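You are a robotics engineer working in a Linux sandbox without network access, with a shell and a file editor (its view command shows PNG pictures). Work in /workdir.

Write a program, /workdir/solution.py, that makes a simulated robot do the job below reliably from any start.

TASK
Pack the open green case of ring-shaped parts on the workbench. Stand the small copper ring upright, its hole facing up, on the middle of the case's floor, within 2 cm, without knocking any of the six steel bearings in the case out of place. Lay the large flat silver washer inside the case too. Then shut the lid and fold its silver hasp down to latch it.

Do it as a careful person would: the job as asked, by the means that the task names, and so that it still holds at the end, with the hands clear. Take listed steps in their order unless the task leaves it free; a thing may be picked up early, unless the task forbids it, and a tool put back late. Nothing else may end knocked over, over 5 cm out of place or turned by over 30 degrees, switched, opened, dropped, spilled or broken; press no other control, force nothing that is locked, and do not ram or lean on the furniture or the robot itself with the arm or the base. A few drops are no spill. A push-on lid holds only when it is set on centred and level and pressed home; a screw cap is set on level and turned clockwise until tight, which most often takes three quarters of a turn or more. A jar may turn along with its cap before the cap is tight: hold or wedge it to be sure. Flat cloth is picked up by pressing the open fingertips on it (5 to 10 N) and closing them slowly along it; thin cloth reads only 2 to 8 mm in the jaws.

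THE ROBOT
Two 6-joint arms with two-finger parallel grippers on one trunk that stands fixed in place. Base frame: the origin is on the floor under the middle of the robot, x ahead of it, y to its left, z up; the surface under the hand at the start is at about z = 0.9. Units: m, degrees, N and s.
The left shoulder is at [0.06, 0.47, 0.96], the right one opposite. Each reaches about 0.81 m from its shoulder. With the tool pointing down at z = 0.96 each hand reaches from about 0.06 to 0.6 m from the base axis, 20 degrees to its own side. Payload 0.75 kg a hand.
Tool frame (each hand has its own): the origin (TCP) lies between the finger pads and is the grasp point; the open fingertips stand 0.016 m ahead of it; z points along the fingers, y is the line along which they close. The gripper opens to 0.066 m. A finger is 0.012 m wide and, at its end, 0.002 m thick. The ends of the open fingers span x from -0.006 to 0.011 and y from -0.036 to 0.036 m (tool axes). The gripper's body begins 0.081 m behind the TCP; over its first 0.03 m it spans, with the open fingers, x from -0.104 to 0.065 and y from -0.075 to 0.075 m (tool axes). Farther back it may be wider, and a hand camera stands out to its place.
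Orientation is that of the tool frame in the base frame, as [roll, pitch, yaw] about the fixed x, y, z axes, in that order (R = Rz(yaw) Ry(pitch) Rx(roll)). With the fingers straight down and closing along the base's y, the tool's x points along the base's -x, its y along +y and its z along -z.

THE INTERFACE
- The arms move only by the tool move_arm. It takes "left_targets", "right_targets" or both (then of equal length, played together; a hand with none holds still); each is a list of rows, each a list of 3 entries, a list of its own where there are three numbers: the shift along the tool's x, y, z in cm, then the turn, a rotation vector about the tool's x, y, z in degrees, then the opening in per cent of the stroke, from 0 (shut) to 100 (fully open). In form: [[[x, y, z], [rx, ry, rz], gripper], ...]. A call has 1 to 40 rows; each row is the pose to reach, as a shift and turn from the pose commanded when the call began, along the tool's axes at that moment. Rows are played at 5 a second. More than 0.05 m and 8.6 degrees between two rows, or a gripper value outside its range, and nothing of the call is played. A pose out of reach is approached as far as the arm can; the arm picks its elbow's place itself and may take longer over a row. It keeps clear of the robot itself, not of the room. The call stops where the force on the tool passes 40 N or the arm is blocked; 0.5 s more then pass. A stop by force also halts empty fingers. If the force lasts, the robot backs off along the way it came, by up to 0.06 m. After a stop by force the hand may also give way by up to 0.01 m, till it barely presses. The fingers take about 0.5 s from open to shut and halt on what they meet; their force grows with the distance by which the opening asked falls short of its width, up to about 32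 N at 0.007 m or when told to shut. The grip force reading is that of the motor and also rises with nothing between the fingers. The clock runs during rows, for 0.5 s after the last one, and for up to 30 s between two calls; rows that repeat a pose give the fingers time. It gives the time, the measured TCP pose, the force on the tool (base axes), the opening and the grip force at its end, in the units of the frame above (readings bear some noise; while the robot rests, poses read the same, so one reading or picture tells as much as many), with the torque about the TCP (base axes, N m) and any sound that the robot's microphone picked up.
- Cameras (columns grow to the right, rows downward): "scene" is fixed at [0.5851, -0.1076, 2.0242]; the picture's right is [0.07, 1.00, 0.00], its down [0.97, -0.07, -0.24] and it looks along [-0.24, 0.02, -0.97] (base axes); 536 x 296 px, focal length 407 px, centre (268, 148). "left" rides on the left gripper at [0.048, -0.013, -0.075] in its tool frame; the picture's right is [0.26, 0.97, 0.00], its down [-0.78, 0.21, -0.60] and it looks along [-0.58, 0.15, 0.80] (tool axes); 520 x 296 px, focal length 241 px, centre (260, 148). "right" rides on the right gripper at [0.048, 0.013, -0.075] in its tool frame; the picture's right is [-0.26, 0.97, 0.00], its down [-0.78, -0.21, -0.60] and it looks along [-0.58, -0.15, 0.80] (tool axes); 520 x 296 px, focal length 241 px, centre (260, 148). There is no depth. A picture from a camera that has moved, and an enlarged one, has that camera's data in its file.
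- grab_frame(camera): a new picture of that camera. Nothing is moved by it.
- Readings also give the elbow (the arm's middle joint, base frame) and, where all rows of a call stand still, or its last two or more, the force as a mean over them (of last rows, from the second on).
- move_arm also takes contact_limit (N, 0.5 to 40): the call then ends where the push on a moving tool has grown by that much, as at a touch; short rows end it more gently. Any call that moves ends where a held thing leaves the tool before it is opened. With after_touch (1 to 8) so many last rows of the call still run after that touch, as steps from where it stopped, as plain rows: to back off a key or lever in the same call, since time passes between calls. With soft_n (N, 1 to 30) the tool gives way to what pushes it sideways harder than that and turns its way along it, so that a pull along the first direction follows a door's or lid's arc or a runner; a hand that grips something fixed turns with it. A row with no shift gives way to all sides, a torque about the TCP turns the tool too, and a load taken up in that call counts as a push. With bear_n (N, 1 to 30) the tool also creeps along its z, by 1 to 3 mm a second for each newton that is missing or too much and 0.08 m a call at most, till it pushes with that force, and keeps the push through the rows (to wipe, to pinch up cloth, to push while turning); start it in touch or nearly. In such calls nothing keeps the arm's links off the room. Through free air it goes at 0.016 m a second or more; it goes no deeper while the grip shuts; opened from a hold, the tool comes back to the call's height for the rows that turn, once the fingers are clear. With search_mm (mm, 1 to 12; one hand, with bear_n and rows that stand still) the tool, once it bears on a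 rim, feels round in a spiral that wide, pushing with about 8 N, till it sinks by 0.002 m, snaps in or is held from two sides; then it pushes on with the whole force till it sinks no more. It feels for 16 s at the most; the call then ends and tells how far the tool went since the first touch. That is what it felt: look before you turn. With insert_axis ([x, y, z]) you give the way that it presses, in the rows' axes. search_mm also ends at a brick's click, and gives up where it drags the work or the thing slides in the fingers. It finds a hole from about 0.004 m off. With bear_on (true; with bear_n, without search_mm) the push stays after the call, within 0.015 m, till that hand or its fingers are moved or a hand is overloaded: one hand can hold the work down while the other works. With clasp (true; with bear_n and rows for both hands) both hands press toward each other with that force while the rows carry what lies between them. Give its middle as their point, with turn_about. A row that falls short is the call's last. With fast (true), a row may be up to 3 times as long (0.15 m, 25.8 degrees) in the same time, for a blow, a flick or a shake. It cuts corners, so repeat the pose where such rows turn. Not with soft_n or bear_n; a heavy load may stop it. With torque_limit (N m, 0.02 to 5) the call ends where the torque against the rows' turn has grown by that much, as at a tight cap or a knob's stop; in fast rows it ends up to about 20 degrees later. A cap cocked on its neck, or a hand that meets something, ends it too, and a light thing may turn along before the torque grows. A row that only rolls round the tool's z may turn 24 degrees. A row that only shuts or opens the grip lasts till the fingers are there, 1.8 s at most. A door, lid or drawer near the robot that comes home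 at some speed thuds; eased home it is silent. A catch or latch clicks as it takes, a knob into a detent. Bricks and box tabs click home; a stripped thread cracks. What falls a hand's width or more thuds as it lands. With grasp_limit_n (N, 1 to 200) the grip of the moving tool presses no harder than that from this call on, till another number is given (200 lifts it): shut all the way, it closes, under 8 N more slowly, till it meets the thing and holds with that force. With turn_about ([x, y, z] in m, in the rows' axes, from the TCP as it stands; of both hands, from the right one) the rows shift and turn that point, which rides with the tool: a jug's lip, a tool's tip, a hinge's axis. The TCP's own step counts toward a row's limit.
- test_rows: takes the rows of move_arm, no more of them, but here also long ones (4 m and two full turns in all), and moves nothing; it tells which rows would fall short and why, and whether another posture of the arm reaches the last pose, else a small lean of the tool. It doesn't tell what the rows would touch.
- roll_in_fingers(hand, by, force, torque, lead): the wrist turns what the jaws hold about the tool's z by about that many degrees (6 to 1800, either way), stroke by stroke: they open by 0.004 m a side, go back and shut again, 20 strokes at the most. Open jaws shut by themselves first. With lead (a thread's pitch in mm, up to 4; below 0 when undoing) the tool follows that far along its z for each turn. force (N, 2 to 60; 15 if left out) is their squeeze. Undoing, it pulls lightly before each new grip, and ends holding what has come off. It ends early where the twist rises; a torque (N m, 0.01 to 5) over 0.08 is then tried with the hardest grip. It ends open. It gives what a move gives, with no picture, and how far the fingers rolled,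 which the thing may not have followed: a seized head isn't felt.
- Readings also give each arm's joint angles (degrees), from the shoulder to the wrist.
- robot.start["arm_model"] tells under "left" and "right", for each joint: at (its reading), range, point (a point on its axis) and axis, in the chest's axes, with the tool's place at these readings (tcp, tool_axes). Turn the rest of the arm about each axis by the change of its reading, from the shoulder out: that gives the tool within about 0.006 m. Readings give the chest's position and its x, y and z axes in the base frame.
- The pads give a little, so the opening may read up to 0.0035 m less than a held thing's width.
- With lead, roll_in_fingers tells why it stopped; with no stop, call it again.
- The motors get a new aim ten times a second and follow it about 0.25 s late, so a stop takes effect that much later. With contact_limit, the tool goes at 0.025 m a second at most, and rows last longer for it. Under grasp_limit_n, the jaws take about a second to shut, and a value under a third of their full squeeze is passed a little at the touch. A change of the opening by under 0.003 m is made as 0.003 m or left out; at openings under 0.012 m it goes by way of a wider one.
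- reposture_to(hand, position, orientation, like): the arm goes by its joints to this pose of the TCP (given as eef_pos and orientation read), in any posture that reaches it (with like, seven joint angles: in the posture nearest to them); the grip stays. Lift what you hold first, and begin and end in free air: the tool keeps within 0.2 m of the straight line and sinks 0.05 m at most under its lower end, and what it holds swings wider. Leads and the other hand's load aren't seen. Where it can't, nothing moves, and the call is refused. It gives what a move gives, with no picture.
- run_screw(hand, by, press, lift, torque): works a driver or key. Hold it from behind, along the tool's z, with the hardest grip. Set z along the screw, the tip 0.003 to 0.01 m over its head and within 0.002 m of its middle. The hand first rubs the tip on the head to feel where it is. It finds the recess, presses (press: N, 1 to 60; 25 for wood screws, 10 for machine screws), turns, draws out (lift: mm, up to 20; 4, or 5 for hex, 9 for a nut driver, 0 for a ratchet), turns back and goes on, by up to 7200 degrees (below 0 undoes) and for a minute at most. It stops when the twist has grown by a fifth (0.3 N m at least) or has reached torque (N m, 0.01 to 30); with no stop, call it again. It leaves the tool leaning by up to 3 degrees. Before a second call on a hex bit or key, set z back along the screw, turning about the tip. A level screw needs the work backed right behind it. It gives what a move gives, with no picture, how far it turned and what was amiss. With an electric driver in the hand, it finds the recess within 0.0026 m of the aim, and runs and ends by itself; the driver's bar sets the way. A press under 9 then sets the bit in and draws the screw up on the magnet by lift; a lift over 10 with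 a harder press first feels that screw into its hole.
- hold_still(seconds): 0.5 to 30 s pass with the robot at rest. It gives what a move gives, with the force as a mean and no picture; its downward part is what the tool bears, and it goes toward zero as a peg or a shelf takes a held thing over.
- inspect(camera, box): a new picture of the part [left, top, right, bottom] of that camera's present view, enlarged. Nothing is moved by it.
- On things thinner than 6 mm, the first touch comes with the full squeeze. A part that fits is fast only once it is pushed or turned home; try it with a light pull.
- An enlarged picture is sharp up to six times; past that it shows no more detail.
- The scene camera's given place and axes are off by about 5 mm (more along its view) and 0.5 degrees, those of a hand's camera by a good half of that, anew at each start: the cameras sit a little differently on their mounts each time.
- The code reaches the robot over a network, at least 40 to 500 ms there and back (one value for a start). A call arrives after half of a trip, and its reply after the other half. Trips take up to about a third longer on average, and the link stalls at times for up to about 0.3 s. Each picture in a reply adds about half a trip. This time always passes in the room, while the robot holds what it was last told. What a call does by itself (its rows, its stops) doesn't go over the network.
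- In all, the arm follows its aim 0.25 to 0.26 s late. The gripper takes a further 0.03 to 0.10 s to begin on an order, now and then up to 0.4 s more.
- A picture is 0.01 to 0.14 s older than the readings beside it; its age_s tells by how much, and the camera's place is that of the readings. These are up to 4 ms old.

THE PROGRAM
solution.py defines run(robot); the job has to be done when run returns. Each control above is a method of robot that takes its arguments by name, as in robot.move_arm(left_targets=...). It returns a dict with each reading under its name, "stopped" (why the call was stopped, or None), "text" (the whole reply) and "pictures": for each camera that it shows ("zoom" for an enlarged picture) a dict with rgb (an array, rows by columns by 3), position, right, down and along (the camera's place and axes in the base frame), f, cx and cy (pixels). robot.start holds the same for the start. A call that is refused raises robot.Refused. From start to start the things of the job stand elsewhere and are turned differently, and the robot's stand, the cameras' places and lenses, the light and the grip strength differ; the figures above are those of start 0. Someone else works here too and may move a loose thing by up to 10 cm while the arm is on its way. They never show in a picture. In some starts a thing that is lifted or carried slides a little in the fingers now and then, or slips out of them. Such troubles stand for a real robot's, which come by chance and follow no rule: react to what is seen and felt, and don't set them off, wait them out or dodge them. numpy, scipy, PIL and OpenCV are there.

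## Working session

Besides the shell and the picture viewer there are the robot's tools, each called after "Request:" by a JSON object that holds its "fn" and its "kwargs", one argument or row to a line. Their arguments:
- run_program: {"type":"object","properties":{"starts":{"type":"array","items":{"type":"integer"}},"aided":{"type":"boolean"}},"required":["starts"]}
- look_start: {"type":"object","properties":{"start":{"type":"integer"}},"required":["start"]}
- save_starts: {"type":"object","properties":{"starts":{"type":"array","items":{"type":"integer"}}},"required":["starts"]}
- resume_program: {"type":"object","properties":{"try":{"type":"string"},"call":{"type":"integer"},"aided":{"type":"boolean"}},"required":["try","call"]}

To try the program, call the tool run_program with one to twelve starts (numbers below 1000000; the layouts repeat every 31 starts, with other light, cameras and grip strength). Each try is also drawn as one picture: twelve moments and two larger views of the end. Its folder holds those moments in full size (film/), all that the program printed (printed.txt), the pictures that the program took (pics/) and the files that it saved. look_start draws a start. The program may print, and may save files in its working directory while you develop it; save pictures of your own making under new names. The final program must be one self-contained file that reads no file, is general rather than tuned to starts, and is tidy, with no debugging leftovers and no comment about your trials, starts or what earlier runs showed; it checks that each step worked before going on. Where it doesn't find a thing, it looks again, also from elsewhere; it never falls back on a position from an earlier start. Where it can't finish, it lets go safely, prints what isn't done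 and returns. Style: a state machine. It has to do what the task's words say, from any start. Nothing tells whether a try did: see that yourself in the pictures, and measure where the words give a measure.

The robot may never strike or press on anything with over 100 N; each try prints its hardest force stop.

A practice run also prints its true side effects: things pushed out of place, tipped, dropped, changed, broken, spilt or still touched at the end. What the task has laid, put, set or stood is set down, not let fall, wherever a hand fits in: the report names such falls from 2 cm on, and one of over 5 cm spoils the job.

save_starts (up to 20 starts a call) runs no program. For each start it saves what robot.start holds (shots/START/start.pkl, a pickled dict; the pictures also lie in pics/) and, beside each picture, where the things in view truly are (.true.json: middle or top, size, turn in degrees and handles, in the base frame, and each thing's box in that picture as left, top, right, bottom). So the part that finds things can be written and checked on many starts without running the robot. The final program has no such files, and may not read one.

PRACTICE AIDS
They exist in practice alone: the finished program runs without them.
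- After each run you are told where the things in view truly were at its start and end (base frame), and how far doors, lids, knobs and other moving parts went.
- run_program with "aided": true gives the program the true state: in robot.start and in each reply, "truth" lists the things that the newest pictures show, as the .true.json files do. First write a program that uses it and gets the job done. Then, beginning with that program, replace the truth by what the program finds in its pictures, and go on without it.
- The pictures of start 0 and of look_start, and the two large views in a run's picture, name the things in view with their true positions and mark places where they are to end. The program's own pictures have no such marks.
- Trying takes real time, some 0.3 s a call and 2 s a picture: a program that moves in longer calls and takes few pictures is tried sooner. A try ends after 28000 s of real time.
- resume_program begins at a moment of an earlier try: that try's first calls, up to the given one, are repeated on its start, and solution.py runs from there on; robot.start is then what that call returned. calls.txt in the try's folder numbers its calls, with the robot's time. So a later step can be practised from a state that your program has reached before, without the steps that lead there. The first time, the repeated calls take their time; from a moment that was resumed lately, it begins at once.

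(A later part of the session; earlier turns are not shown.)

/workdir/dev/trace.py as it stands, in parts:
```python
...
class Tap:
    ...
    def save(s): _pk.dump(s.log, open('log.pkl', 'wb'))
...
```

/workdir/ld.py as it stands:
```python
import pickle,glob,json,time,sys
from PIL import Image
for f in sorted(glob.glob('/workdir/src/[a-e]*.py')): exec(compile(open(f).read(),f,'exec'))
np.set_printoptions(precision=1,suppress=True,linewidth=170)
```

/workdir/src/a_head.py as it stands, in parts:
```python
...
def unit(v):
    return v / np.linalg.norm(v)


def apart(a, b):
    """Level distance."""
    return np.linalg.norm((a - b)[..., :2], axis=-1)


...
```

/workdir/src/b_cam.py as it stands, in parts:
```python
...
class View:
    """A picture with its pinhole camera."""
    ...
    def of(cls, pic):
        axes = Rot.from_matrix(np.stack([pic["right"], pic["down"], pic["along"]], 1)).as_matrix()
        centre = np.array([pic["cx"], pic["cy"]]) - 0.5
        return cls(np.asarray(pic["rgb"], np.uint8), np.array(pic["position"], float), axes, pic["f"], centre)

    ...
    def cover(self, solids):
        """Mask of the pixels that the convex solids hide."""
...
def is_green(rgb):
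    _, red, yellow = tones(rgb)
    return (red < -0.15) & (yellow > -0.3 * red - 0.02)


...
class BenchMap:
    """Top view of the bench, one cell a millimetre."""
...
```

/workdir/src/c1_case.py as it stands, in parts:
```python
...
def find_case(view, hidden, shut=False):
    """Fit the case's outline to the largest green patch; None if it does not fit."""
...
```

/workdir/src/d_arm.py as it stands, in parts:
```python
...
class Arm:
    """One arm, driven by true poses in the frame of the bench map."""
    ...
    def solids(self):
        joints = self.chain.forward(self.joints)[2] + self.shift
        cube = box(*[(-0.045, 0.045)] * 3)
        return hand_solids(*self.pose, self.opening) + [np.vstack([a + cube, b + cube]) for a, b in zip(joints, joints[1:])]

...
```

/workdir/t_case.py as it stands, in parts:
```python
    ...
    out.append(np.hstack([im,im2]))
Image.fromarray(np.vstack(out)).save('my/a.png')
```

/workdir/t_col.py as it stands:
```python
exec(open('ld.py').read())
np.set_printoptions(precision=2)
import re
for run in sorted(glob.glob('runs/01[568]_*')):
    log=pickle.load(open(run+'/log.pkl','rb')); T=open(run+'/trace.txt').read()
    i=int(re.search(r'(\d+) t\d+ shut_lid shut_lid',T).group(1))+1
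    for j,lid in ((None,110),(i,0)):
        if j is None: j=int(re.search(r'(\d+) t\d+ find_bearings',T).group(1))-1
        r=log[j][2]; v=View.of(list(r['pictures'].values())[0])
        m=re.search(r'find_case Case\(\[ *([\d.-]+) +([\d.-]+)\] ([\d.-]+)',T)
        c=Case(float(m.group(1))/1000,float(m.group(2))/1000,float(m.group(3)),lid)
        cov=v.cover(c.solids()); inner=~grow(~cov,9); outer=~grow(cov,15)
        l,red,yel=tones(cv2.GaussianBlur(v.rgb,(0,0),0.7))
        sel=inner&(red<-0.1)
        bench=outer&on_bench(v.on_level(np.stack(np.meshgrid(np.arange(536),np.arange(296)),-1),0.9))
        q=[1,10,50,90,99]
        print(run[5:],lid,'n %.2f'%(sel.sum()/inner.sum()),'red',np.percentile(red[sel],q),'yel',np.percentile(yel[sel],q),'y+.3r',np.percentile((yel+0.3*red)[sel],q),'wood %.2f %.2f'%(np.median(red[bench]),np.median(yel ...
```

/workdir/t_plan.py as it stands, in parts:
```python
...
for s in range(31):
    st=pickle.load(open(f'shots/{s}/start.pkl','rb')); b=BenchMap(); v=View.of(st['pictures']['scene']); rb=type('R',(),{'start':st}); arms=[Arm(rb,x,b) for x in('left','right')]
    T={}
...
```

```bash
cd /workdir && sed -i "s/    i=int(re.search/    if 'shut_lid shut_lid' not in T: continue\n    i=int(re.search/" t_col.py && python t_col.py
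```

```text
015_start0 110 n 0.99 red [-0.73 -0.62 -0.55 -0.4  -0.15] yel [-0.05  0.19  0.25  0.3   0.66] y+.3r [-0.1   0.02  0.08  0.16  0.44] wood 0.06 0.21
015_start0 0 n 0.85 red [-0.57 -0.55 -0.53 -0.47 -0.28] yel [0.12 0.17 0.22 0.25 0.28] y+.3r [0.   0.01 0.06 0.11 0.14] wood 0.07 0.21
015_start2 110 n 0.98 red [-0.63 -0.56 -0.51 -0.35 -0.17] yel [0.1  0.24 0.3  0.34 0.63] y+.3r [0.05 0.09 0.14 0.23 0.46] wood 0.16 0.27
015_start2 0 n 0.85 red [-0.51 -0.5  -0.48 -0.41 -0.18] yel [0.15 0.24 0.27 0.31 0.35] y+.3r [0.08 0.09 0.13 0.18 0.22] wood 0.15 0.26
015_start4 110 n 0.98 red [-0.72 -0.57 -0.5  -0.39 -0.14] yel [-0.01  0.17  0.22  0.31  0.66] y+.3r [-0.06  0.02  0.07  0.17  0.46] wood 0.10 0.20
015_start4 0 n 0.85 red [-0.5  -0.49 -0.47 -0.42 -0.26] yel [0.11 0.16 0.19 0.24 0.27] y+.3r [0.01 0.02 0.05 0.1  0.15] wood 0.11 0.19
015_start6 110 n 0.99 red [-0.65 -0.56 -0.5  -0.38 -0.14] yel [0.04 0.22 0.25 0.28 0.61] y+.3r [-0.    0.08  0.11  0.13  0.42] wood 0.12 0.24
015_start6 0 n 0.84 red [-0.51 -0.5  -0.48 -0.45 -0.26] yel [0.14 0.23 0.24 0.25 0.26] y+.3r [0.06 0.09 0.1  0.1  0.12] wood 0.13 0.24
016_start0 110 n 0.99 red [-0.73 -0.62 -0.55 -0.4  -0.15] yel [-0.05  0.19  0.24  0.31  0.66] y+.3r [-0.09  0.02  0.08  0.16  0.44] wood 0.06 0.21
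016_start0 0 n 0.86 red [-0.57 -0.55 -0.53 -0.47 -0.27] yel [0.12 0.17 0.22 0.25 0.28] y+.3r [0.   0.01 0.06 0.11 0.15] wood 0.07 0.21
016_start11 110 n 0.96 red [-0.71 -0.55 -0.44 -0.32 -0.18] yel [0.19 0.27 0.31 0.43 0.77] y+.3r [0.1  0.15 0.19 0.3  0.57] wood 0.15 0.30
016_start11 0 n 0.84 red [-0.49 -0.47 -0.42 -0.35 -0.12] yel [0.19 0.28 0.3  0.32 0.68] y+.3r [0.13 0.15 0.17 0.19 0.63] wood 0.15 0.30
016_start12 110 n 0.99 red [-0.67 -0.6  -0.55 -0.39 -0.14] yel [0.02 0.21 0.25 0.29 0.64] y+.3r [-0.02  0.05  0.09  0.16  0.46] wood 0.10 0.23
016_start12 0 n 0.84 red [-0.55 -0.54 -0.51 -0.46 -0.24] yel [0.12 0.21 0.23 0.26 0.28] y+.3r [0.03 0.05 0.08 0.12 0.15] wood 0.10 0.23
016_start16 110 n 0.98 red [-0.63 -0.54 -0.49 -0.35 -0.19] yel [0.09 0.22 0.26 0.29 0.61] y+.3r [0.04 0.09 0.12 0.14 0.44] wood 0.16 0.24
016_start16 0 n 0.85 red [-0.5  -0.48 -0.46 -0.38 -0.21] yel [0.15 0.23 0.24 0.26 0.27] y+.3r [0.08 0.09 0.11 0.12 0.13] wood 0.16 0.24
016_start3 110 n 0.97 red [-0.71 -0.58 -0.48 -0.34 -0.19] yel [0.14 0.23 0.28 0.32 0.69] y+.3r [0.03 0.1  0.13 0.18 0.52] wood 0.12 0.26
016_start3 0 n 0.84 red [-0.51 -0.5  -0.45 -0.33 -0.21] yel [0.15 0.24 0.26 0.27 0.28] y+.3r [0.09 0.1  0.12 0.15 0.17] wood 0.12 0.26
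016_start5 110 n 0.97 red [-0.65 -0.55 -0.48 -0.33 -0.19] yel [0.08 0.18 0.23 0.27 0.61] y+.3r [0.02 0.06 0.09 0.12 0.43] wood 0.15 0.22
016_start5 0 n 0.84 red [-0.51 -0.49 -0.45 -0.37 -0.2 ] yel [0.12 0.19 0.22 0.23 0.24] y+.3r [0.05 0.07 0.08 0.09 0.11] wood 0.15 0.22
016_start7 110 n 0.98 red [-0.71 -0.58 -0.53 -0.38 -0.15] yel [0.08 0.26 0.29 0.32 0.69] y+.3r [0.03 0.1  0.13 0.18 0.5 ] wood 0.12 0.28
016_start7 0 n 0.85 red [-0.54 -0.53 -0.49 -0.45 -0.2 ] yel [0.16 0.26 0.28 0.29 0.3 ] y+.3r [0.09 0.11 0.13 0.15 0.17] wood 0.12 0.27
016_start9 110 n 0.99 red [-0.71 -0.6  -0.55 -0.4  -0.14] yel [-0.09  0.15  0.23  0.29  0.46] y+.3r [-0.14 -0.    0.06  0.16  0.29] wood 0.12 0.22
016_start9 0 n 0.86 red [-0.54 -0.53 -0.51 -0.46 -0.21] yel [0.09 0.13 0.19 0.26 0.36] y+.3r [-0.03 -0.01  0.04  0.12  0.27] wood 0.10 0.19
018_start10 110 n 0.97 red [-0.69 -0.58 -0.5  -0.33 -0.18] yel [0.12 0.23 0.26 0.3  0.64] y+.3r [0.02 0.08 0.11 0.16 0.46] wood 0.12 0.27
018_start10 0 n 0.85 red [-0.53 -0.52 -0.47 -0.37 -0.19] yel [0.13 0.23 0.25 0.26 0.27] y+.3r [0.07 0.09 0.11 0.13 0.16] wood 0.12 0.26
018_start11 110 n 0.96 red [-0.71 -0.55 -0.44 -0.33 -0.18] yel [0.19 0.27 0.31 0.43 0.77] y+.3r [0.1  0.15 0.19 0.3  0.57] wood 0.15 0.30
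018_start11 0 n 0.84 red [-0.49 -0.47 -0.42 -0.35 -0.12] yel [0.2  0.28 0.3  0.31 0.66] y+.3r [0.13 0.15 0.17 0.19 0.62] wood 0.15 0.30
018_start13 110 n 0.98 red [-0.65 -0.57 -0.54 -0.37 -0.17] yel [0.09 0.23 0.26 0.28 0.33] y+.3r [0.03 0.07 0.1  0.16 0.2 ] wood 0.14 0.24
018_start13 0 n 0.84 red [-0.54 -0.53 -0.5  -0.42 -0.2 ] yel [0.12 0.23 0.25 0.27 0.29] y+.3r [0.05 0.08 0.1  0.14 0.17] wood 0.13 0.24
018_start14 110 n 0.97 red [-0.63 -0.55 -0.44 -0.31 -0.13] yel [-0.05  0.07  0.26  0.38  0.52] y+.3r [-0.1  -0.03  0.11  0.24  0.36] wood 0.16 0.23
018_start14 0 n 0.87 red [-0.46 -0.43 -0.38 -0.3  -0.16] yel [0.01 0.05 0.13 0.37 0.43] y+.3r [-0.08 -0.05  0.01  0.25  0.31] wood 0.14 0.20
018_start17 110 n 0.98 red [-0.7  -0.61 -0.51 -0.37 -0.14] yel [0.07 0.21 0.25 0.31 0.53] y+.3r [0.02 0.08 0.11 0.14 0.35] wood 0.08 0.26
018_start17 0 n 0.84 red [-0.54 -0.53 -0.48 -0.4  -0.18] yel [0.1  0.2  0.24 0.26 0.27] y+.3r [0.04 0.08 0.1  0.11 0.13] wood 0.08 0.26
018_start18 110 n 0.99 red [-0.71 -0.59 -0.54 -0.4  -0.14] yel [0.01 0.21 0.24 0.27 0.64] y+.3r [-0.03  0.05  0.08  0.12  0.46] wood 0.11 0.22
018_start18 0 n 0.84 red [-0.54 -0.53 -0.52 -0.44 -0.19] yel [0.09 0.22 0.23 0.24 0.25] y+.3r [0.03 0.06 0.08 0.1  0.11] wood 0.11 0.22
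018_start2 110 n 0.98 red [-0.63 -0.56 -0.51 -0.35 -0.16] yel [0.1  0.24 0.3  0.34 0.63] y+.3r [0.05 0.09 0.14 0.23 0.46] wood 0.16 0.27
018_start2 0 n 0.85 red [-0.51 -0.5  -0.48 -0.42 -0.19] yel [0.14 0.24 0.27 0.3  0.35] y+.3r [0.07 0.09 0.13 0.17 0.22] wood 0.14 0.26
018_start4 110 n 0.98 red [-0.72 -0.57 -0.5  -0.39 -0.14] yel [-0.01  0.17  0.22  0.31  0.66] y+.3r [-0.06  0.02  0.07  0.17  0.46] wood 0.10 0.20
018_start4 0 n 0.85 red [-0.5  -0.49 -0.47 -0.42 -0.26] yel [0.11 0.16 0.19 0.24 0.27] y+.3r [0.01 0.02 0.05 0.11 0.15] wood 0.11 0.19
```

```bash
cd /workdir && for s in 13 18 2; do echo == $s; grep -A400 'shut_lid shut_lid' runs/018_start$s/trace.txt | cut -c1-170 | head -64; done
```

```text
== 13
76 t107 shut_lid shut_lid
77 t107 find_case Case([456.5  54.2] 0.5 -3.4)
77 t107 shut_lid latch
78 t107 find_case Case([457.5  54.4] 0.6 0.0)
79 t112 move r True to [ 457.8  -11.7 1038.9] err [-1.2 -0.3 -3.2] 0.9 F [-16.8 -20.   -8.3] open 0.0
80 t112 find_case None
   = truth 81 copper ferrule ([453, 51, 913], '', 0)
   = truth 81 fender washer ([448, 97, 906], '', 0)
81 t114 move r True to [457.8 -11.7 974.9] err [-0.7  1.7  2.1] 0.7 F [ 6.8  8.8 13.3] open 0.0
   = truth 82 copper ferrule ([455, 54, 913], '', 0)
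   = truth 82 fender washer ([449, 99, 906], '', 0)
   = truth 82 bearing case ([451, 53, 924], '', 0)
82 t116 bear_down [459.3  -8.4 976.6] [5.3, 8.3, 23.8]
82 t116 hold_lid True
   = truth 83 fender washer ([450, 100, 906], '', 0)
   = truth 83 bearing case ([452, 53, 924], '', 0)
83 t120 move l True to [294.1  97.7 992. ] err [1.4 0.8 1.6] 0.7 F [-8.4 11.6 -1.8] open 66.1
84 t120 look left True [ 5.7 -3.2  0.5] [ 0.9 -2.3 -1.1] mount True
84 t120 find_hasp 82.71446702789893
85 t122 move l True to [344.3  57.3 986.4] err [-0.3 -0.7  0.1] 0.8 F [ 1.5 -3.5  7.1] open 0.0
   = truth 86 copper ferrule ([464, 54, 913], '', 0)
   = truth 86 fender washer ([460, 100, 906], '', 0)
   = truth 86 bearing case hasp 0
   = truth 86 bearing case ([460, 53, 924], '', 0)
86 t128 move l True to [381.5  71.7 952.3] err [-12.4  -8.2  -0.6] 1.2 F [-15.2   4.5   1.9] open 0.0
87 t130 move l True to [326.6  56.6 952.3] err [ 1.3  1.2 -1.3] 0.9 F [  9.1 -17.6   0.3] open 0.0
88 t132 move l True to [294.1  97.7 992. ] err [ 1.1 -0.6  0.9] 0.8 F [  7.  -15.4   2.8] open 65.9
89 t132 look left True [ 5.6 -3.   0.8] [ 0.9 -2.4 -1.1] mount True
89 t132 find_hasp None
90 t134 move l True to [344.3  57.3 986.4] err [0.2 2.9 2.1] 0.7 F [ 1.1 -2.9  7.9] open 0.0
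91 t135 move l True to [344.8  57.3 983.4] err [ 2.   1.2 -3.1] 0.4 F [ 0.3 -2.9  7.1] open 0.0
92 t136 move l True to [344.8  57.3 983.4] err [-0.2 -0.3 -3.2] 0.3 F [ 1.3 -0.3 -6.8] open 0.0
   = truth 93 copper ferrule ([470, 51, 913], '', 0)
   = truth 93 fender washer ([468, 97, 906], '', 0)
   = truth 93 bearing case ([467, 50, 924], '', 0)
93 t142 move l True to [391.4  79.1 952.3] err [-15.6 -12.9  -4.3] 1.5 F [-8.3 -7.9 10.1] open 0.0
94 t144 move l True to [326.6  56.6 952.3] err [ 0.4 -0.7 -4.9] 0.4 F [  9.2 -16.9   1. ] open 0.0
95 t146 move l True to [294.1  97.7 992. ] err [-0.7 -1.8 -4.2] 0.5 F [  8.2 -14.4   2.3] open 65.9
96 t146 look left True [ 5.  -3.3  0.4] [ 0.9 -2.3 -1.2] mount True
96 t146 find_hasp None
96 t146 fold_hasp False
   = truth 97 bearing case ([466, 50, 924], '', 0)
97 t148 move r True to [ 459.3   -8.4 1036.6] err [  1.2  -0.5 -36.5] 0.6 F [-14.6 -18.1  -7. ] open 0.0
98 t152 move l True to [ 210.   470.1 1159.8] err [ 3.3 -1.9 -3.6] 0.5 F [-0.4 -3.  -9.3] open 65.9
100 t157 move r True to [ 210.  -469.9 1159.8] err [ 1.5 -0.9 -2.9] 0.4 F [ 2.3  2.2 -7.9] open 0.0
100 t157 latch shut_lid
101 t157 find_case Case([475.6  54.2] -3.8 79.0)
102 t157 find_bearings []
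102 t157 bearings_in_place 0
102 t157 shut_lid latch
103 t157 find_case Case([475.1  54.3] -3.7 0.0)
104 t162 move r True to [ 470.4  -12.5 1038.6] err [ 0.8 -1.2 -3.3] 0.9 F [-18.  -20.8 -10. ] open 0.0
105 t162 find_case None
   = truth 106 bearing case ([467, 50, 924], '', 0)
106 t165 move r True to [470.4 -12.5 974.6] err [ 0.3 -1.5  1.8] 0.3 F [10.5  9.9 16.9] open 0.0
   = truth 107 copper ferrule ([471, 53, 913], '', 0)
   = truth 107 fender washer ([469, 99, 906], '', 0)
   = truth 107 bearing case ([467, 52, 924], '', 0)
107 t167 bear_down [471.3 -13.1 976.3] [8.0, 6.7, 23.1]
107 t167 hold_lid True
   = truth 108 copper ferrule ([471, 54, 913], '', 0)
   = truth 108 fender washer ([469, 100, 906], '', 0)
   = truth 108 bearing case ([468, 52, 924], '', 0)
108 t170 move l True to [315.3 109.6 992. ] err [ 0.6  0.5 -4.2] 0.4 F [-9.4 11.3 -2.4] open 65.9
== 18
97 t164 shut_lid shut_lid
98 t164 find_case Case([453.9  97.7] 0.6 86.4)
99 t164 find_bearings []
99 t164 bearings_in_place 0
99 t164 shut_lid latch
100 t164 find_case Case([453.7  97.3] 0.5 0.0)
101 t170 move r True to [ 452.7   28.3 1037.8] err [-1.3 -0.4 -1.5] 0.6 F [-15.2 -15.4  -4.4] open 0.0
102 t170 find_case None
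   = truth 103 copper ferrule ([451, 101, 913], '', 0)
103 t173 move r True to [452.7  28.3 973.8] err [0.3 1.6 1.6] 0.6 F [4.6 5.8 9.8] open 0.0
   = truth 104 copper ferrule ([453, 103, 913], '', 0)
   = truth 104 fender washer ([450, 143, 906], '', 0)
   = truth 104 bearing case ([450, 103, 924], '', 0)
104 t175 bear_down [454.7  31.8 974.9] [4.7, 4.5, 21.0]
104 t175 hold_lid True
   = truth 105 copper ferrule ([453, 104, 913], '', 0)
   = truth 105 fender washer ([450, 144, 906], '', 0)
   = truth 105 bearing case ([451, 104, 924], '', 0)
105 t179 move l True to [290.3 141.  992. ] err [-1.   2.4 -3.2] 0.6 F [-5.5 12.  -2.3] open 66.0
106 t179 look left True [-0.4 -5.3  2.4] [-4.4  3.6  5. ] mount True
106 t179 find_hasp 84.83245677657335
107 t182 move l True to [340.5 100.4 986.4] err [-0.   2.3 -4.1] 0.6 F [-0.4  0.3  3.7] open 0.0
   = truth 108 bearing case hasp 79
108 t183 move l True to [341.  100.4 983.4] err [-0.4  0.7 -2.4] 0.3 F [-7.1 13.9 -0.9] open 0.0
   = truth 109 copper ferrule ([463, 102, 913], '', 0)
   = truth 109 fender washer ([463, 143, 906], '', 0)
   = truth 109 bearing case hasp 0
   = truth 109 bearing case ([461, 102, 924], '', 0)
109 t188 move l True to [377.6 116.3 952.3] err [-9.1 -5.2 -3.7] 1.0 F [-13.2   6.    3.3] open 0.0
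110 t191 move l True to [322.8  99.8 952.3] err [-0.3  1.1 -6.2] 0.4 F [  9.2 -14.4  -1.2] open 0.0
111 t192 move l True to [290.3 141.  992. ] err [ 1.3 -0.5 -4.7] 0.3 F [  8.  -15.2   1.1] open 66.0
112 t192 look left True [-0.6 -5.   2.7] [-4.4  3.6  5. ] mount True
112 t192 find_hasp None
113 t195 move l True to [340.5 100.4 986.4] err [-1.7  0.7 -3.4] 0.4 F [ 2.  -2.6  6.9] open 0.0
114 t196 move l True to [341.  100.4 983.4] err [ 0.2  0.9 -5.6] 0.6 F [-5.   7.8 -0.4] open 0.0
115 t197 move l True to [341.  100.4 983.4] err [ 0.7 -0.5 -5.1] 0.4 F [-0.5 -0.5 -8.2] open 0.0
   = truth 116 copper ferrule ([472, 99, 913], '', 0)
   = truth 116 fender washer ([474, 139, 906], '', 0)
   = truth 116 bearing case ([470, 99, 924], '', 0)
116 t203 move l True to [387.6 124.4 952.3] err [ -9.4 -10.   -3.3] 1.4 F [-10.6  -5.3   6.5] open 0.0
117 t206 move l True to [322.8  99.8 952.3] err [ 1.  -2.1 -3.4] 0.6 F [  7.9 -15.1  -1.7] open 0.0
118 t207 move l True to [290.3 141.  992. ] err [ 1.5 -1.4 -1.4] 0.2 F [  6.7 -14.6  -0.1] open 65.7
119 t207 look left True [-0.4 -4.9  2.3] [-4.4  3.6  5.1] mount True
119 t207 find_hasp None
119 t207 fold_hasp False
   = truth 120 copper ferrule ([468, 99, 913], '', 0)
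   = truth 120 fender washer ([471, 139, 906], '', 0)
   = truth 120 bearing case ([466, 99, 924], '', 0)
120 t210 move r True to [ 454.7   31.8 1034.9] err [ -1.5  -1.3 -37.9] 0.8 F [ 0.9  0.9 -7.5] open 0.0
121 t214 move l True to [ 210.   470.1 1160. ] err [-0.  -1.9  0.7] 1.4 F [ -7.7  -1.8 -13.1] open 65.7
123 t220 move r True to [ 210.  -469.9 1160. ] err [ 0.4 -0.5 -3.5] 0.2 F [ 2.3  1.1 -7.7] open 0.0
123 t220 latch shut_lid
124 t220 find_case Case([471.4  96. ] -6.8 86.8)
125 t220 find_bearings []
125 t220 bearings_in_place 0
125 t220 shut_lid latch
126 t220 find_case Case([470.9  95.8] -6.9 0.0)
127 t226 move r True to [ 462.1   27.  1037.4] err [-0.7 -0.1 -4.8] 0.7 F [-7.  -7.1 -1. ] open 0.0
128 t226 find_case None
   = truth 129 copper ferrule ([469, 100, 913], '', 0)
   = truth 129 fender washer ([471, 140, 906], '', 0)
   = truth 129 bearing case ([467, 100, 924], '', 0)
129 t228 move r True to [462.1  27.  973.4] err [ 0.1 -0.6  1.4] 0.4 F [-2.1 -4.4  6.8] open 0.0
   = truth 130 copper ferrule ([470, 102, 913], '', 0)
== 2
78 t144 shut_lid shut_lid
79 t144 find_case Case([462.3  48. ] 0.2 87.1)
80 t144 find_bearings []
80 t144 bearings_in_place 0
80 t144 shut_lid latch
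81 t144 find_case Case([462.3  47.9] -0.0 0.0)
82 t151 move r True to [ 461.9  -18.1 1038.9] err [1.7 1.4 1. ] 0.3 F [-14.4 -16.9  -5.6] open 0.0
83 t151 find_case Case([462.9  43.9] 0.4 0.0)
84 t154 move r True to [461.9 -18.1 974.9] err [1.1 1.9 0.9] 0.6 F [18.1 21.   3.7] open 0.0
   = truth 85 copper ferrule ([453, 54, 913], '', 0)
   = truth 85 fender washer ([447, 100, 906], '', 0)
   = truth 85 bearing case ([450, 52, 924], '', 0)
85 t157 bear_down [464.1 -14.9 974.3] [7.1, 8.0, 18.7]
85 t157 hold_lid True
   = truth 86 copper ferrule ([454, 56, 913], '', 0)
   = truth 86 fender washer ([448, 101, 906], '', 0)
   = truth 86 bearing case ([451, 53, 924], '', 0)
86 t161 move l True to [299.4  93.  992. ] err [ 3.6  1.2 -1.3] 0.5 F [-4.7 12.1 -1.5] open 66.1
87 t161 look left True [16.8  2.6 -2.7] [-0.9  4.5  3.1] mount True
87 t161 find_hasp 84.38677174955598
88 t164 move l True to [349.2  52.  986.4] err [1.9 2.6 0.3] 0.9 F [ 0.1 -1.5  6.9] open 0.0
89 t165 move l True to [349.7  52.  983.4] err [ 1.7  0.5 -1.8] 0.3 F [-0.6 -2.1  6. ] open 0.0
90 t166 move l True to [349.7  52.  983.4] err [ 0.7 -0.6 -2.5] 0.2 F [-3.6  8.9 -0.5] open 0.0
   = truth 91 copper ferrule ([463, 54, 913], '', 0)
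   = truth 91 fender washer ([458, 100, 906], '', 0)
   = truth 91 bearing case hasp 0
   = truth 91 bearing case ([459, 52, 924], '', 0)
91 t172 move l True to [386.5  66.4 952.3] err [-9.7 -5.9 -4.5] 0.9 F [-8.7  1.4  4.2] open 0.0
92 t175 move l True to [331.4  51.5 952.3] err [-0.  -1.5 -1.7] 0.1 F [  6.7 -12.7  -2. ] open 0.0
93 t176 move l True to [299.4  93.  992. ] err [ 0.4 -4.4  0.1] 0.3 F [  5.6 -15.3   1.1] open 65.7
94 t176 look left True [16.6  3.6 -2.7] [-0.8  4.5  3.2] mount True
94 t176 find_hasp None
95 t179 move l True to [349.2  52.  986.4] err [ 1.7 -0.1 -0.2] 0.3 F [ 0.8 -0.2  5.9] open 0.0
   = truth 96 copper ferrule ([467, 52, 913], '', 0)
   = truth 96 fender washer ([465, 97, 906], '', 0)
   = truth 96 bearing case ([464, 49, 924], '', 0)
96 t186 move l True to [396.5  73.8 952.3] err [-14.5  -9.6  -5.4] 1.4 F [ -5.8 -10.2   9.5] open 0.0
97 t189 move l True to [331.4  51.5 952.3] err [-0.1  0.1 -2.7] 0.3 F [  8.6 -16.3  -2.8] open 0.0
98 t191 move l True to [299.4  93.  992. ] err [ 0.1 -0.8 -1.2] 0.2 F [  5.2 -15.3  -1. ] open 66.1
99 t191 look left True [16.8  2.9 -2.4] [-0.9  4.4  3.1] mount True
99 t191 find_hasp None
99 t191 fold_hasp False
   = truth 100 copper ferrule ([466, 52, 913], '', 0)
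   = truth 100 fender washer ([463, 97, 906], '', 0)
   = truth 100 bearing case ([462, 49, 924], '', 0)
100 t194 move r True to [ 464.1  -14.9 1034.3] err [  1.3   0.2 -53.9] 0.6 F [-14.6 -17.4  -5. ] open 0.0
101 t198 move l True to [ 209.9  470.2 1159.9] err [-0.2 -2.2 -1.9] 0.9 F [ 2.8  2.3 -7.5] open 66.1
   = truth 103 copper ferrule ([456, 47, 913], '', 0)
   = truth 103 fender washer ([457, 93, 906], '', 0)
103 t204 move r True to [ 209.9 -469.8 1159.9] err [-0.1  0.5 -0.4] 0.8 F [ 0.9  1.6 -9.5] open 0.0
103 t204 latch shut_lid
104 t204 find_case Case([454.7  44.6] -8.6 84.0)
105 t204 find_bearings []
105 t204 bearings_in_place 0
105 t204 shut_lid latch
106 t204 find_case Case([466.9  43.1] -8.7 0.0)
   = truth 107 bearing case ([453, 45, 924], '', 0)
107 t211 move r True to [ 457.4  -22.7 1038.5] err [ 0.2  0.4 -3.3] 0.9 F [-14.4 -16.8  -8.1] open 0.0
108 t211 find_case Case([466.5  38.8] -8.5 0.0)
109 t214 move r True to [457.4 -22.7 974.5] err [-0.3  0.8 -0.5] 0.4 F [16.5 19.2  5.4] open 0.0
   = truth 110 copper ferrule ([457, 49, 913], '', 0)
   = truth 110 fender washer ([458, 95, 906], '', 0)
   = truth 110 bearing case ([454, 47, 924], '', 0)
110 t217 bear_down [457.4 -21.3 973.7] [6.1, 6.8, 20.0]
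```

Request:
{"fn": "save_starts", "kwargs": {
  "starts": [31,32,33,34,35,36,37,38,39,40,41,42,43,44,45,46,47,48,49,50]
}}

```text
shots/31: start.pkl, pics/000_scene.true.json, pics/000_right.true.json, pics/000_left.true.json
shots/32: start.pkl, pics/000_scene.true.json, pics/000_right.true.json, pics/000_left.true.json
shots/33: start.pkl, pics/000_scene.true.json, pics/000_right.true.json, pics/000_left.true.json
shots/34: start.pkl, pics/000_scene.true.json, pics/000_right.true.json, pics/000_left.true.json
shots/35: start.pkl, pics/000_scene.true.json, pics/000_right.true.json, pics/000_left.true.json
shots/36: start.pkl, pics/000_scene.true.json, pics/000_right.true.json, pics/000_left.true.json
shots/37: start.pkl, pics/000_scene.true.json, pics/000_right.true.json, pics/000_left.true.json
shots/38: start.pkl, pics/000_scene.true.json, pics/000_right.true.json, pics/000_left.true.json
shots/39: start.pkl, pics/000_scene.true.json, pics/000_right.true.json, pics/000_left.true.json
shots/40: start.pkl, pics/000_scene.true.json, pics/000_right.true.json, pics/000_left.true.json
shots/41: start.pkl, pics/000_scene.true.json, pics/000_right.true.json, pics/000_left.true.json
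shots/42: start.pkl, pics/000_scene.true.json, pics/000_right.true.json, pics/000_left.true.json
shots/43: start.pkl, pics/000_scene.true.json, pics/000_right.true.json, pics/000_left.true.json
shots/44: start.pkl, pics/000_scene.true.json, pics/000_right.true.json, pics/000_left.true.json
shots/45: start.pkl, pics/000_scene.true.json, pics/000_right.true.json, pics/000_left.true.json
shots/46: start.pkl, pics/000_scene.true.json, pics/000_right.true.json, pics/000_left.true.json
shots/47: start.pkl, pics/000_scene.true.json, pics/000_right.true.json, pics/000_left.true.json
shots/48: start.pkl, pics/000_scene.true.json, pics/000_right.true.json, pics/000_left.true.json
shots/49: start.pkl, pics/000_scene.true.json, pics/000_right.true.json, pics/000_left.true.json
shots/50: start.pkl, pics/000_scene.true.json, pics/000_right.true.json, pics/000_left.true.json
```

Request:
{"fn": "save_starts", "kwargs": {
  "starts": [51,52,53,54,55,56,57,58,59,60,61,62,63,64,65,66,67,68,69,70]
}}

```text
shots/51: start.pkl, pics/000_scene.true.json, pics/000_right.true.json, pics/000_left.true.json
shots/52: start.pkl, pics/000_scene.true.json, pics/000_right.true.json, pics/000_left.true.json
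shots/53: start.pkl, pics/000_scene.true.json, pics/000_right.true.json, pics/000_left.true.json
shots/54: start.pkl, pics/000_scene.true.json, pics/000_right.true.json, pics/000_left.true.json
shots/55: start.pkl, pics/000_scene.true.json, pics/000_right.true.json, pics/000_left.true.json
shots/56: start.pkl, pics/000_scene.true.json, pics/000_right.true.json, pics/000_left.true.json
shots/57: start.pkl, pics/000_scene.true.json, pics/000_right.true.json, pics/000_left.true.json
shots/58: start.pkl, pics/000_scene.true.json, pics/000_right.true.json, pics/000_left.true.json
shots/59: start.pkl, pics/000_scene.true.json, pics/000_right.true.json, pics/000_left.true.json
shots/60: start.pkl, pics/000_scene.true.json, pics/000_right.true.json, pics/000_left.true.json
shots/61: start.pkl, pics/000_scene.true.json, pics/000_right.true.json, pics/000_left.true.json
shots/62: start.pkl, pics/000_scene.true.json, pics/000_right.true.json, pics/000_left.true.json
shots/63: start.pkl, pics/000_scene.true.json, pics/000_right.true.json, pics/000_left.true.json
shots/64: start.pkl, pics/000_scene.true.json, pics/000_right.true.json, pics/000_left.true.json
shots/65: start.pkl, pics/000_scene.true.json, pics/000_right.true.json, pics/000_left.true.json
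shots/66: start.pkl, pics/000_scene.true.json, pics/000_right.true.json, pics/000_left.true.json
shots/67: start.pkl, pics/000_scene.true.json, pics/000_right.true.json, pics/000_left.true.json
shots/68: start.pkl, pics/000_scene.true.json, pics/000_right.true.json, pics/000_left.true.json
shots/69: start.pkl, pics/000_scene.true.json, pics/000_right.true.json, pics/000_left.true.json
shots/70: start.pkl, pics/000_scene.true.json, pics/000_right.true.json, pics/000_left.true.json
```

Request:
{"fn": "save_starts", "kwargs": {
  "starts": [71,72,73,74,75,76,77,78,79,80,81,82,83,84,85,86,87,88,89,90]
}}

```text
shots/71: start.pkl, pics/000_scene.true.json, pics/000_right.true.json, pics/000_left.true.json
shots/72: start.pkl, pics/000_scene.true.json, pics/000_right.true.json, pics/000_left.true.json
shots/73: start.pkl, pics/000_scene.true.json, pics/000_right.true.json, pics/000_left.true.json
shots/74: start.pkl, pics/000_scene.true.json, pics/000_right.true.json, pics/000_left.true.json
shots/75: start.pkl, pics/000_scene.true.json, pics/000_right.true.json, pics/000_left.true.json
shots/76: start.pkl, pics/000_scene.true.json, pics/000_right.true.json, pics/000_left.true.json
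shots/77: start.pkl, pics/000_scene.true.json, pics/000_right.true.json, pics/000_left.true.json
shots/78: start.pkl, pics/000_scene.true.json, pics/000_right.true.json, pics/000_left.true.json
shots/79: start.pkl, pics/000_scene.true.json, pics/000_right.true.json, pics/000_left.true.json
shots/80: start.pkl, pics/000_scene.true.json, pics/000_right.true.json, pics/000_left.true.json
shots/81: start.pkl, pics/000_scene.true.json, pics/000_right.true.json, pics/000_left.true.json
shots/82: start.pkl, pics/000_scene.true.json, pics/000_right.true.json, pics/000_left.true.json
shots/83: start.pkl, pics/000_scene.true.json, pics/000_right.true.json, pics/000_left.true.json
shots/84: start.pkl, pics/000_scene.true.json, pics/000_right.true.json, pics/000_left.true.json
shots/85: start.pkl, pics/000_scene.true.json, pics/000_right.true.json, pics/000_left.true.json
shots/86: start.pkl, pics/000_scene.true.json, pics/000_right.true.json, pics/000_left.true.json
shots/87: start.pkl, pics/000_scene.true.json, pics/000_right.true.json, pics/000_left.true.json
shots/88: start.pkl, pics/000_scene.true.json, pics/000_right.true.json, pics/000_left.true.json
shots/89: start.pkl, pics/000_scene.true.json, pics/000_right.true.json, pics/000_left.true.json
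shots/90: start.pkl, pics/000_scene.true.json, pics/000_right.true.json, pics/000_left.true.json
```

```bash
cd /workdir && cat > t_shots.py <<'EOF'
exec(open('ld.py').read())
np.set_printoptions(precision=2)
ims=[]
for s in range(31,91):
    st=pickle.load(open(f'shots/{s}/start.pkl','rb')); v=View.of(st['pictures']['scene'])
    s0=View.of(pickle.load(open(f'shots/{s%31}/start.pkl','rb'))['pictures']['scene'])
    ims.append(cv2.putText(cv2.resize(v.rgb,None,fx=0.48,fy=0.48,interpolation=cv2.INTER_AREA),str(s),(3,14),0,0.5,(255,255,0),1))
    if s<45: print(s,v.pos,s0.pos,v.f,s0.f)
Image.fromarray(np.vstack([np.hstack(ims[i:i+6]) for i in range(0,60,6)])).save('my/a.png')
EOF
python t_shots.py
```

```text
31 [0.58 0.01 2.03] [ 0.59 -0.11  2.02] 406.6 406.6
32 [ 0.5  -0.12  2.04] [ 0.64 -0.04  2.01] 405.2 406.6
33 [ 0.38 -0.06  2.05] [ 0.41 -0.12  2.05] 406.6 406.6
34 [0.58 0.11 2.07] [0.54 0.25 2.06] 406.6 406.6
35 [0.51 0.05 2.04] [ 0.6  -0.05  2.02] 367.4 406.6
36 [ 0.25 -0.26  2.01] [0.5  0.19 2.02] 406.6 406.6
37 [0.09 0.12 2.01] [ 0.45 -0.03  2.05] 357.0 342.0
38 [-0.01 -0.02  1.98] [ 0.49 -0.    2.05] 355.8 406.6
39 [ 0.47 -0.08  2.05] [0.6  0.03 2.03] 351.9 406.6
40 [0.56 0.04 2.03] [ 0.36 -0.32  2.  ] 378.4 358.5
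41 [0.58 0.13 2.02] [0.49 0.2  2.02] 406.6 398.1
42 [0.04 0.01 2.  ] [ 0.73 -0.06  1.98] 354.3 406.6
43 [ 0.53 -0.12  2.04] [ 0.43 -0.02  2.06] 406.6 406.6
44 [ 0.64 -0.15  2.  ] [0.27 0.08 2.05] 406.6 368.3
```

View /workdir/my/a.png

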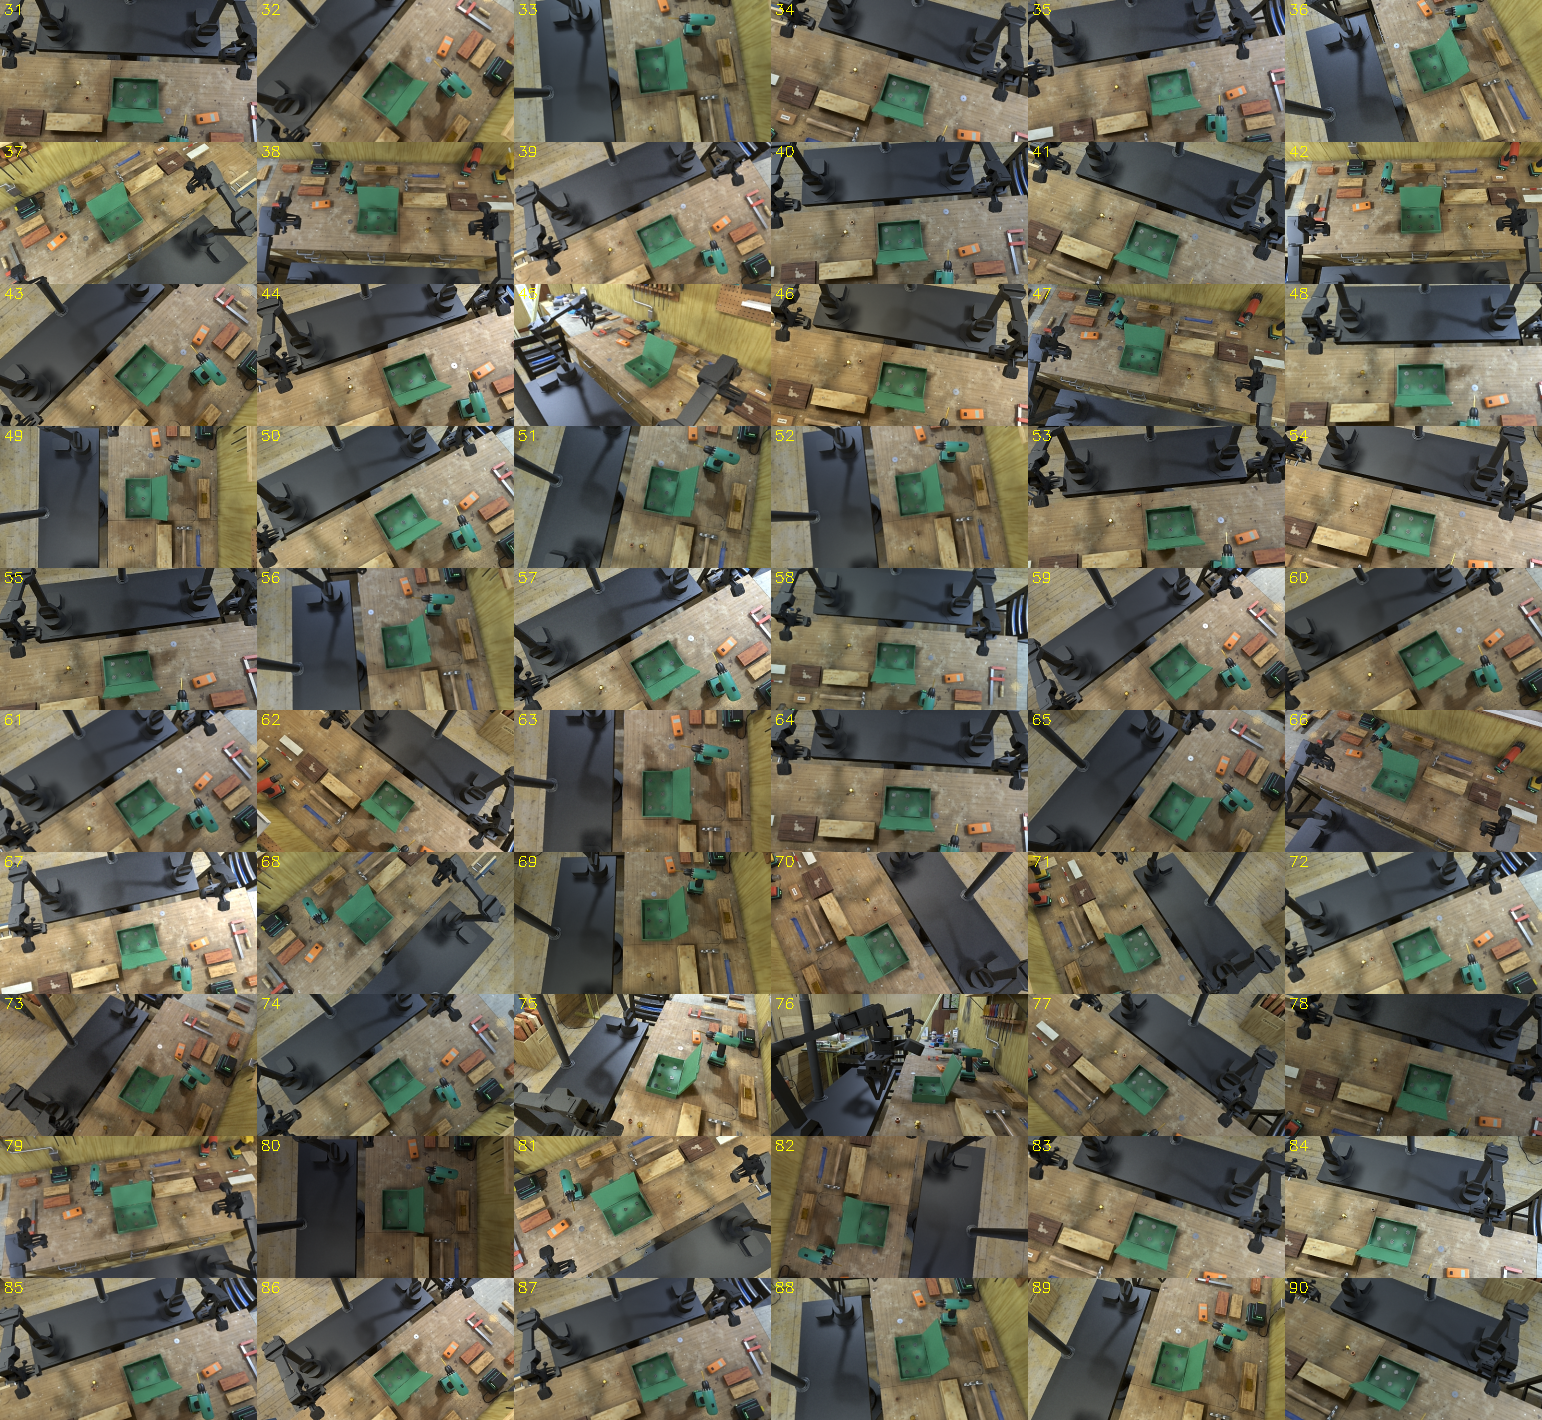

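```bash
cd /workdir && python - <<'EOF'
import re
p='src/b_cam.py'; s=open(p).read()
s=s.replace("return (red < -0.15) & (yellow > -0.3 * red - 0.02)","return (red < -0.15) & (yellow > 0.3 * red + 0.05)")
open(p,'w').write(s)
EOF
cat > t_shots2.py <<'EOF'
exec(open('ld.py').read())
from multiprocessing import Pool
class R:
    def __init__(s,st): s.start=st
def one(s):
    st=pickle.load(open(f'shots/{s}/start.pkl','rb')); v=View.of(st['pictures']['scene'])
    tr=json.load(open(f'shots/{s}/pics/000_scene.true.json')); tr=tr if isinstance(tr,list) else tr['things']
    c=[t for t in tr if t['name']=='bearing case'][0]; C=np.array((c.get('centre') or c['top'])[:2])
    b=BenchMap(); arms=[Arm(R(st),side,b) for side in ('left','right')]
    case=find_case(v,v.cover(arms[0].solids()+arms[1].solids()))
    el=np.degrees(np.arcsin(unit(v.pos-np.r_[C,0.9])[2]))
    bad=case is None or apart(case.middle[:2],C)>0.03 or abs(case.yaw)>3 or abs(case.lid-110)>8
    return s,bad,el,v.pos,None if case is None else ((case.middle[:2]-C)*1000,round(case.yaw,1),round(case.lid,1)),[a.mount_known for a in arms]
with Pool(8) as P:
    for r in P.map(one,range(91)):
        if r[1] or r[2]<62 or not all(r[5]): print(r[0],r[0]%31,'BAD' if r[1] else '','el %.0f'%r[2],np.round(r[3]*100),r[4],r[5])
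EOF
nproc; OMP_NUM_THREADS=1 python t_shots2.py
```

```text
2
14 14  el 50 [ 44. -67. 176.] (array([-1.7, -4.4]), np.float64(-0.6), np.float64(107.2)) [True, True]
22 22  el 89 [ 44.   3. 205.] (array([  5.5, -10.7]), np.float64(0.2), np.float64(108.7)) [True, False]
45 14  el 41 [-16. -57. 167.] (array([ 1.4, -2.4]), np.float64(-2.4), np.float64(105.7)) [True, True]
75 13  el 52 [ 53. -63. 178.] (array([-2.2, -0.5]), np.float64(-0.5), np.float64(107.5)) [True, True]
76 14  el 26 [ 41. -89. 137.] (array([ 2.4, 17.7]), np.float64(-0.4), np.float64(109.7)) [True, True]
90 28  el 76 [ 63.  26. 199.] (array([ -3.7, -14.9]), np.float64(0.8), np.float64(108.9)) [False, True]
```

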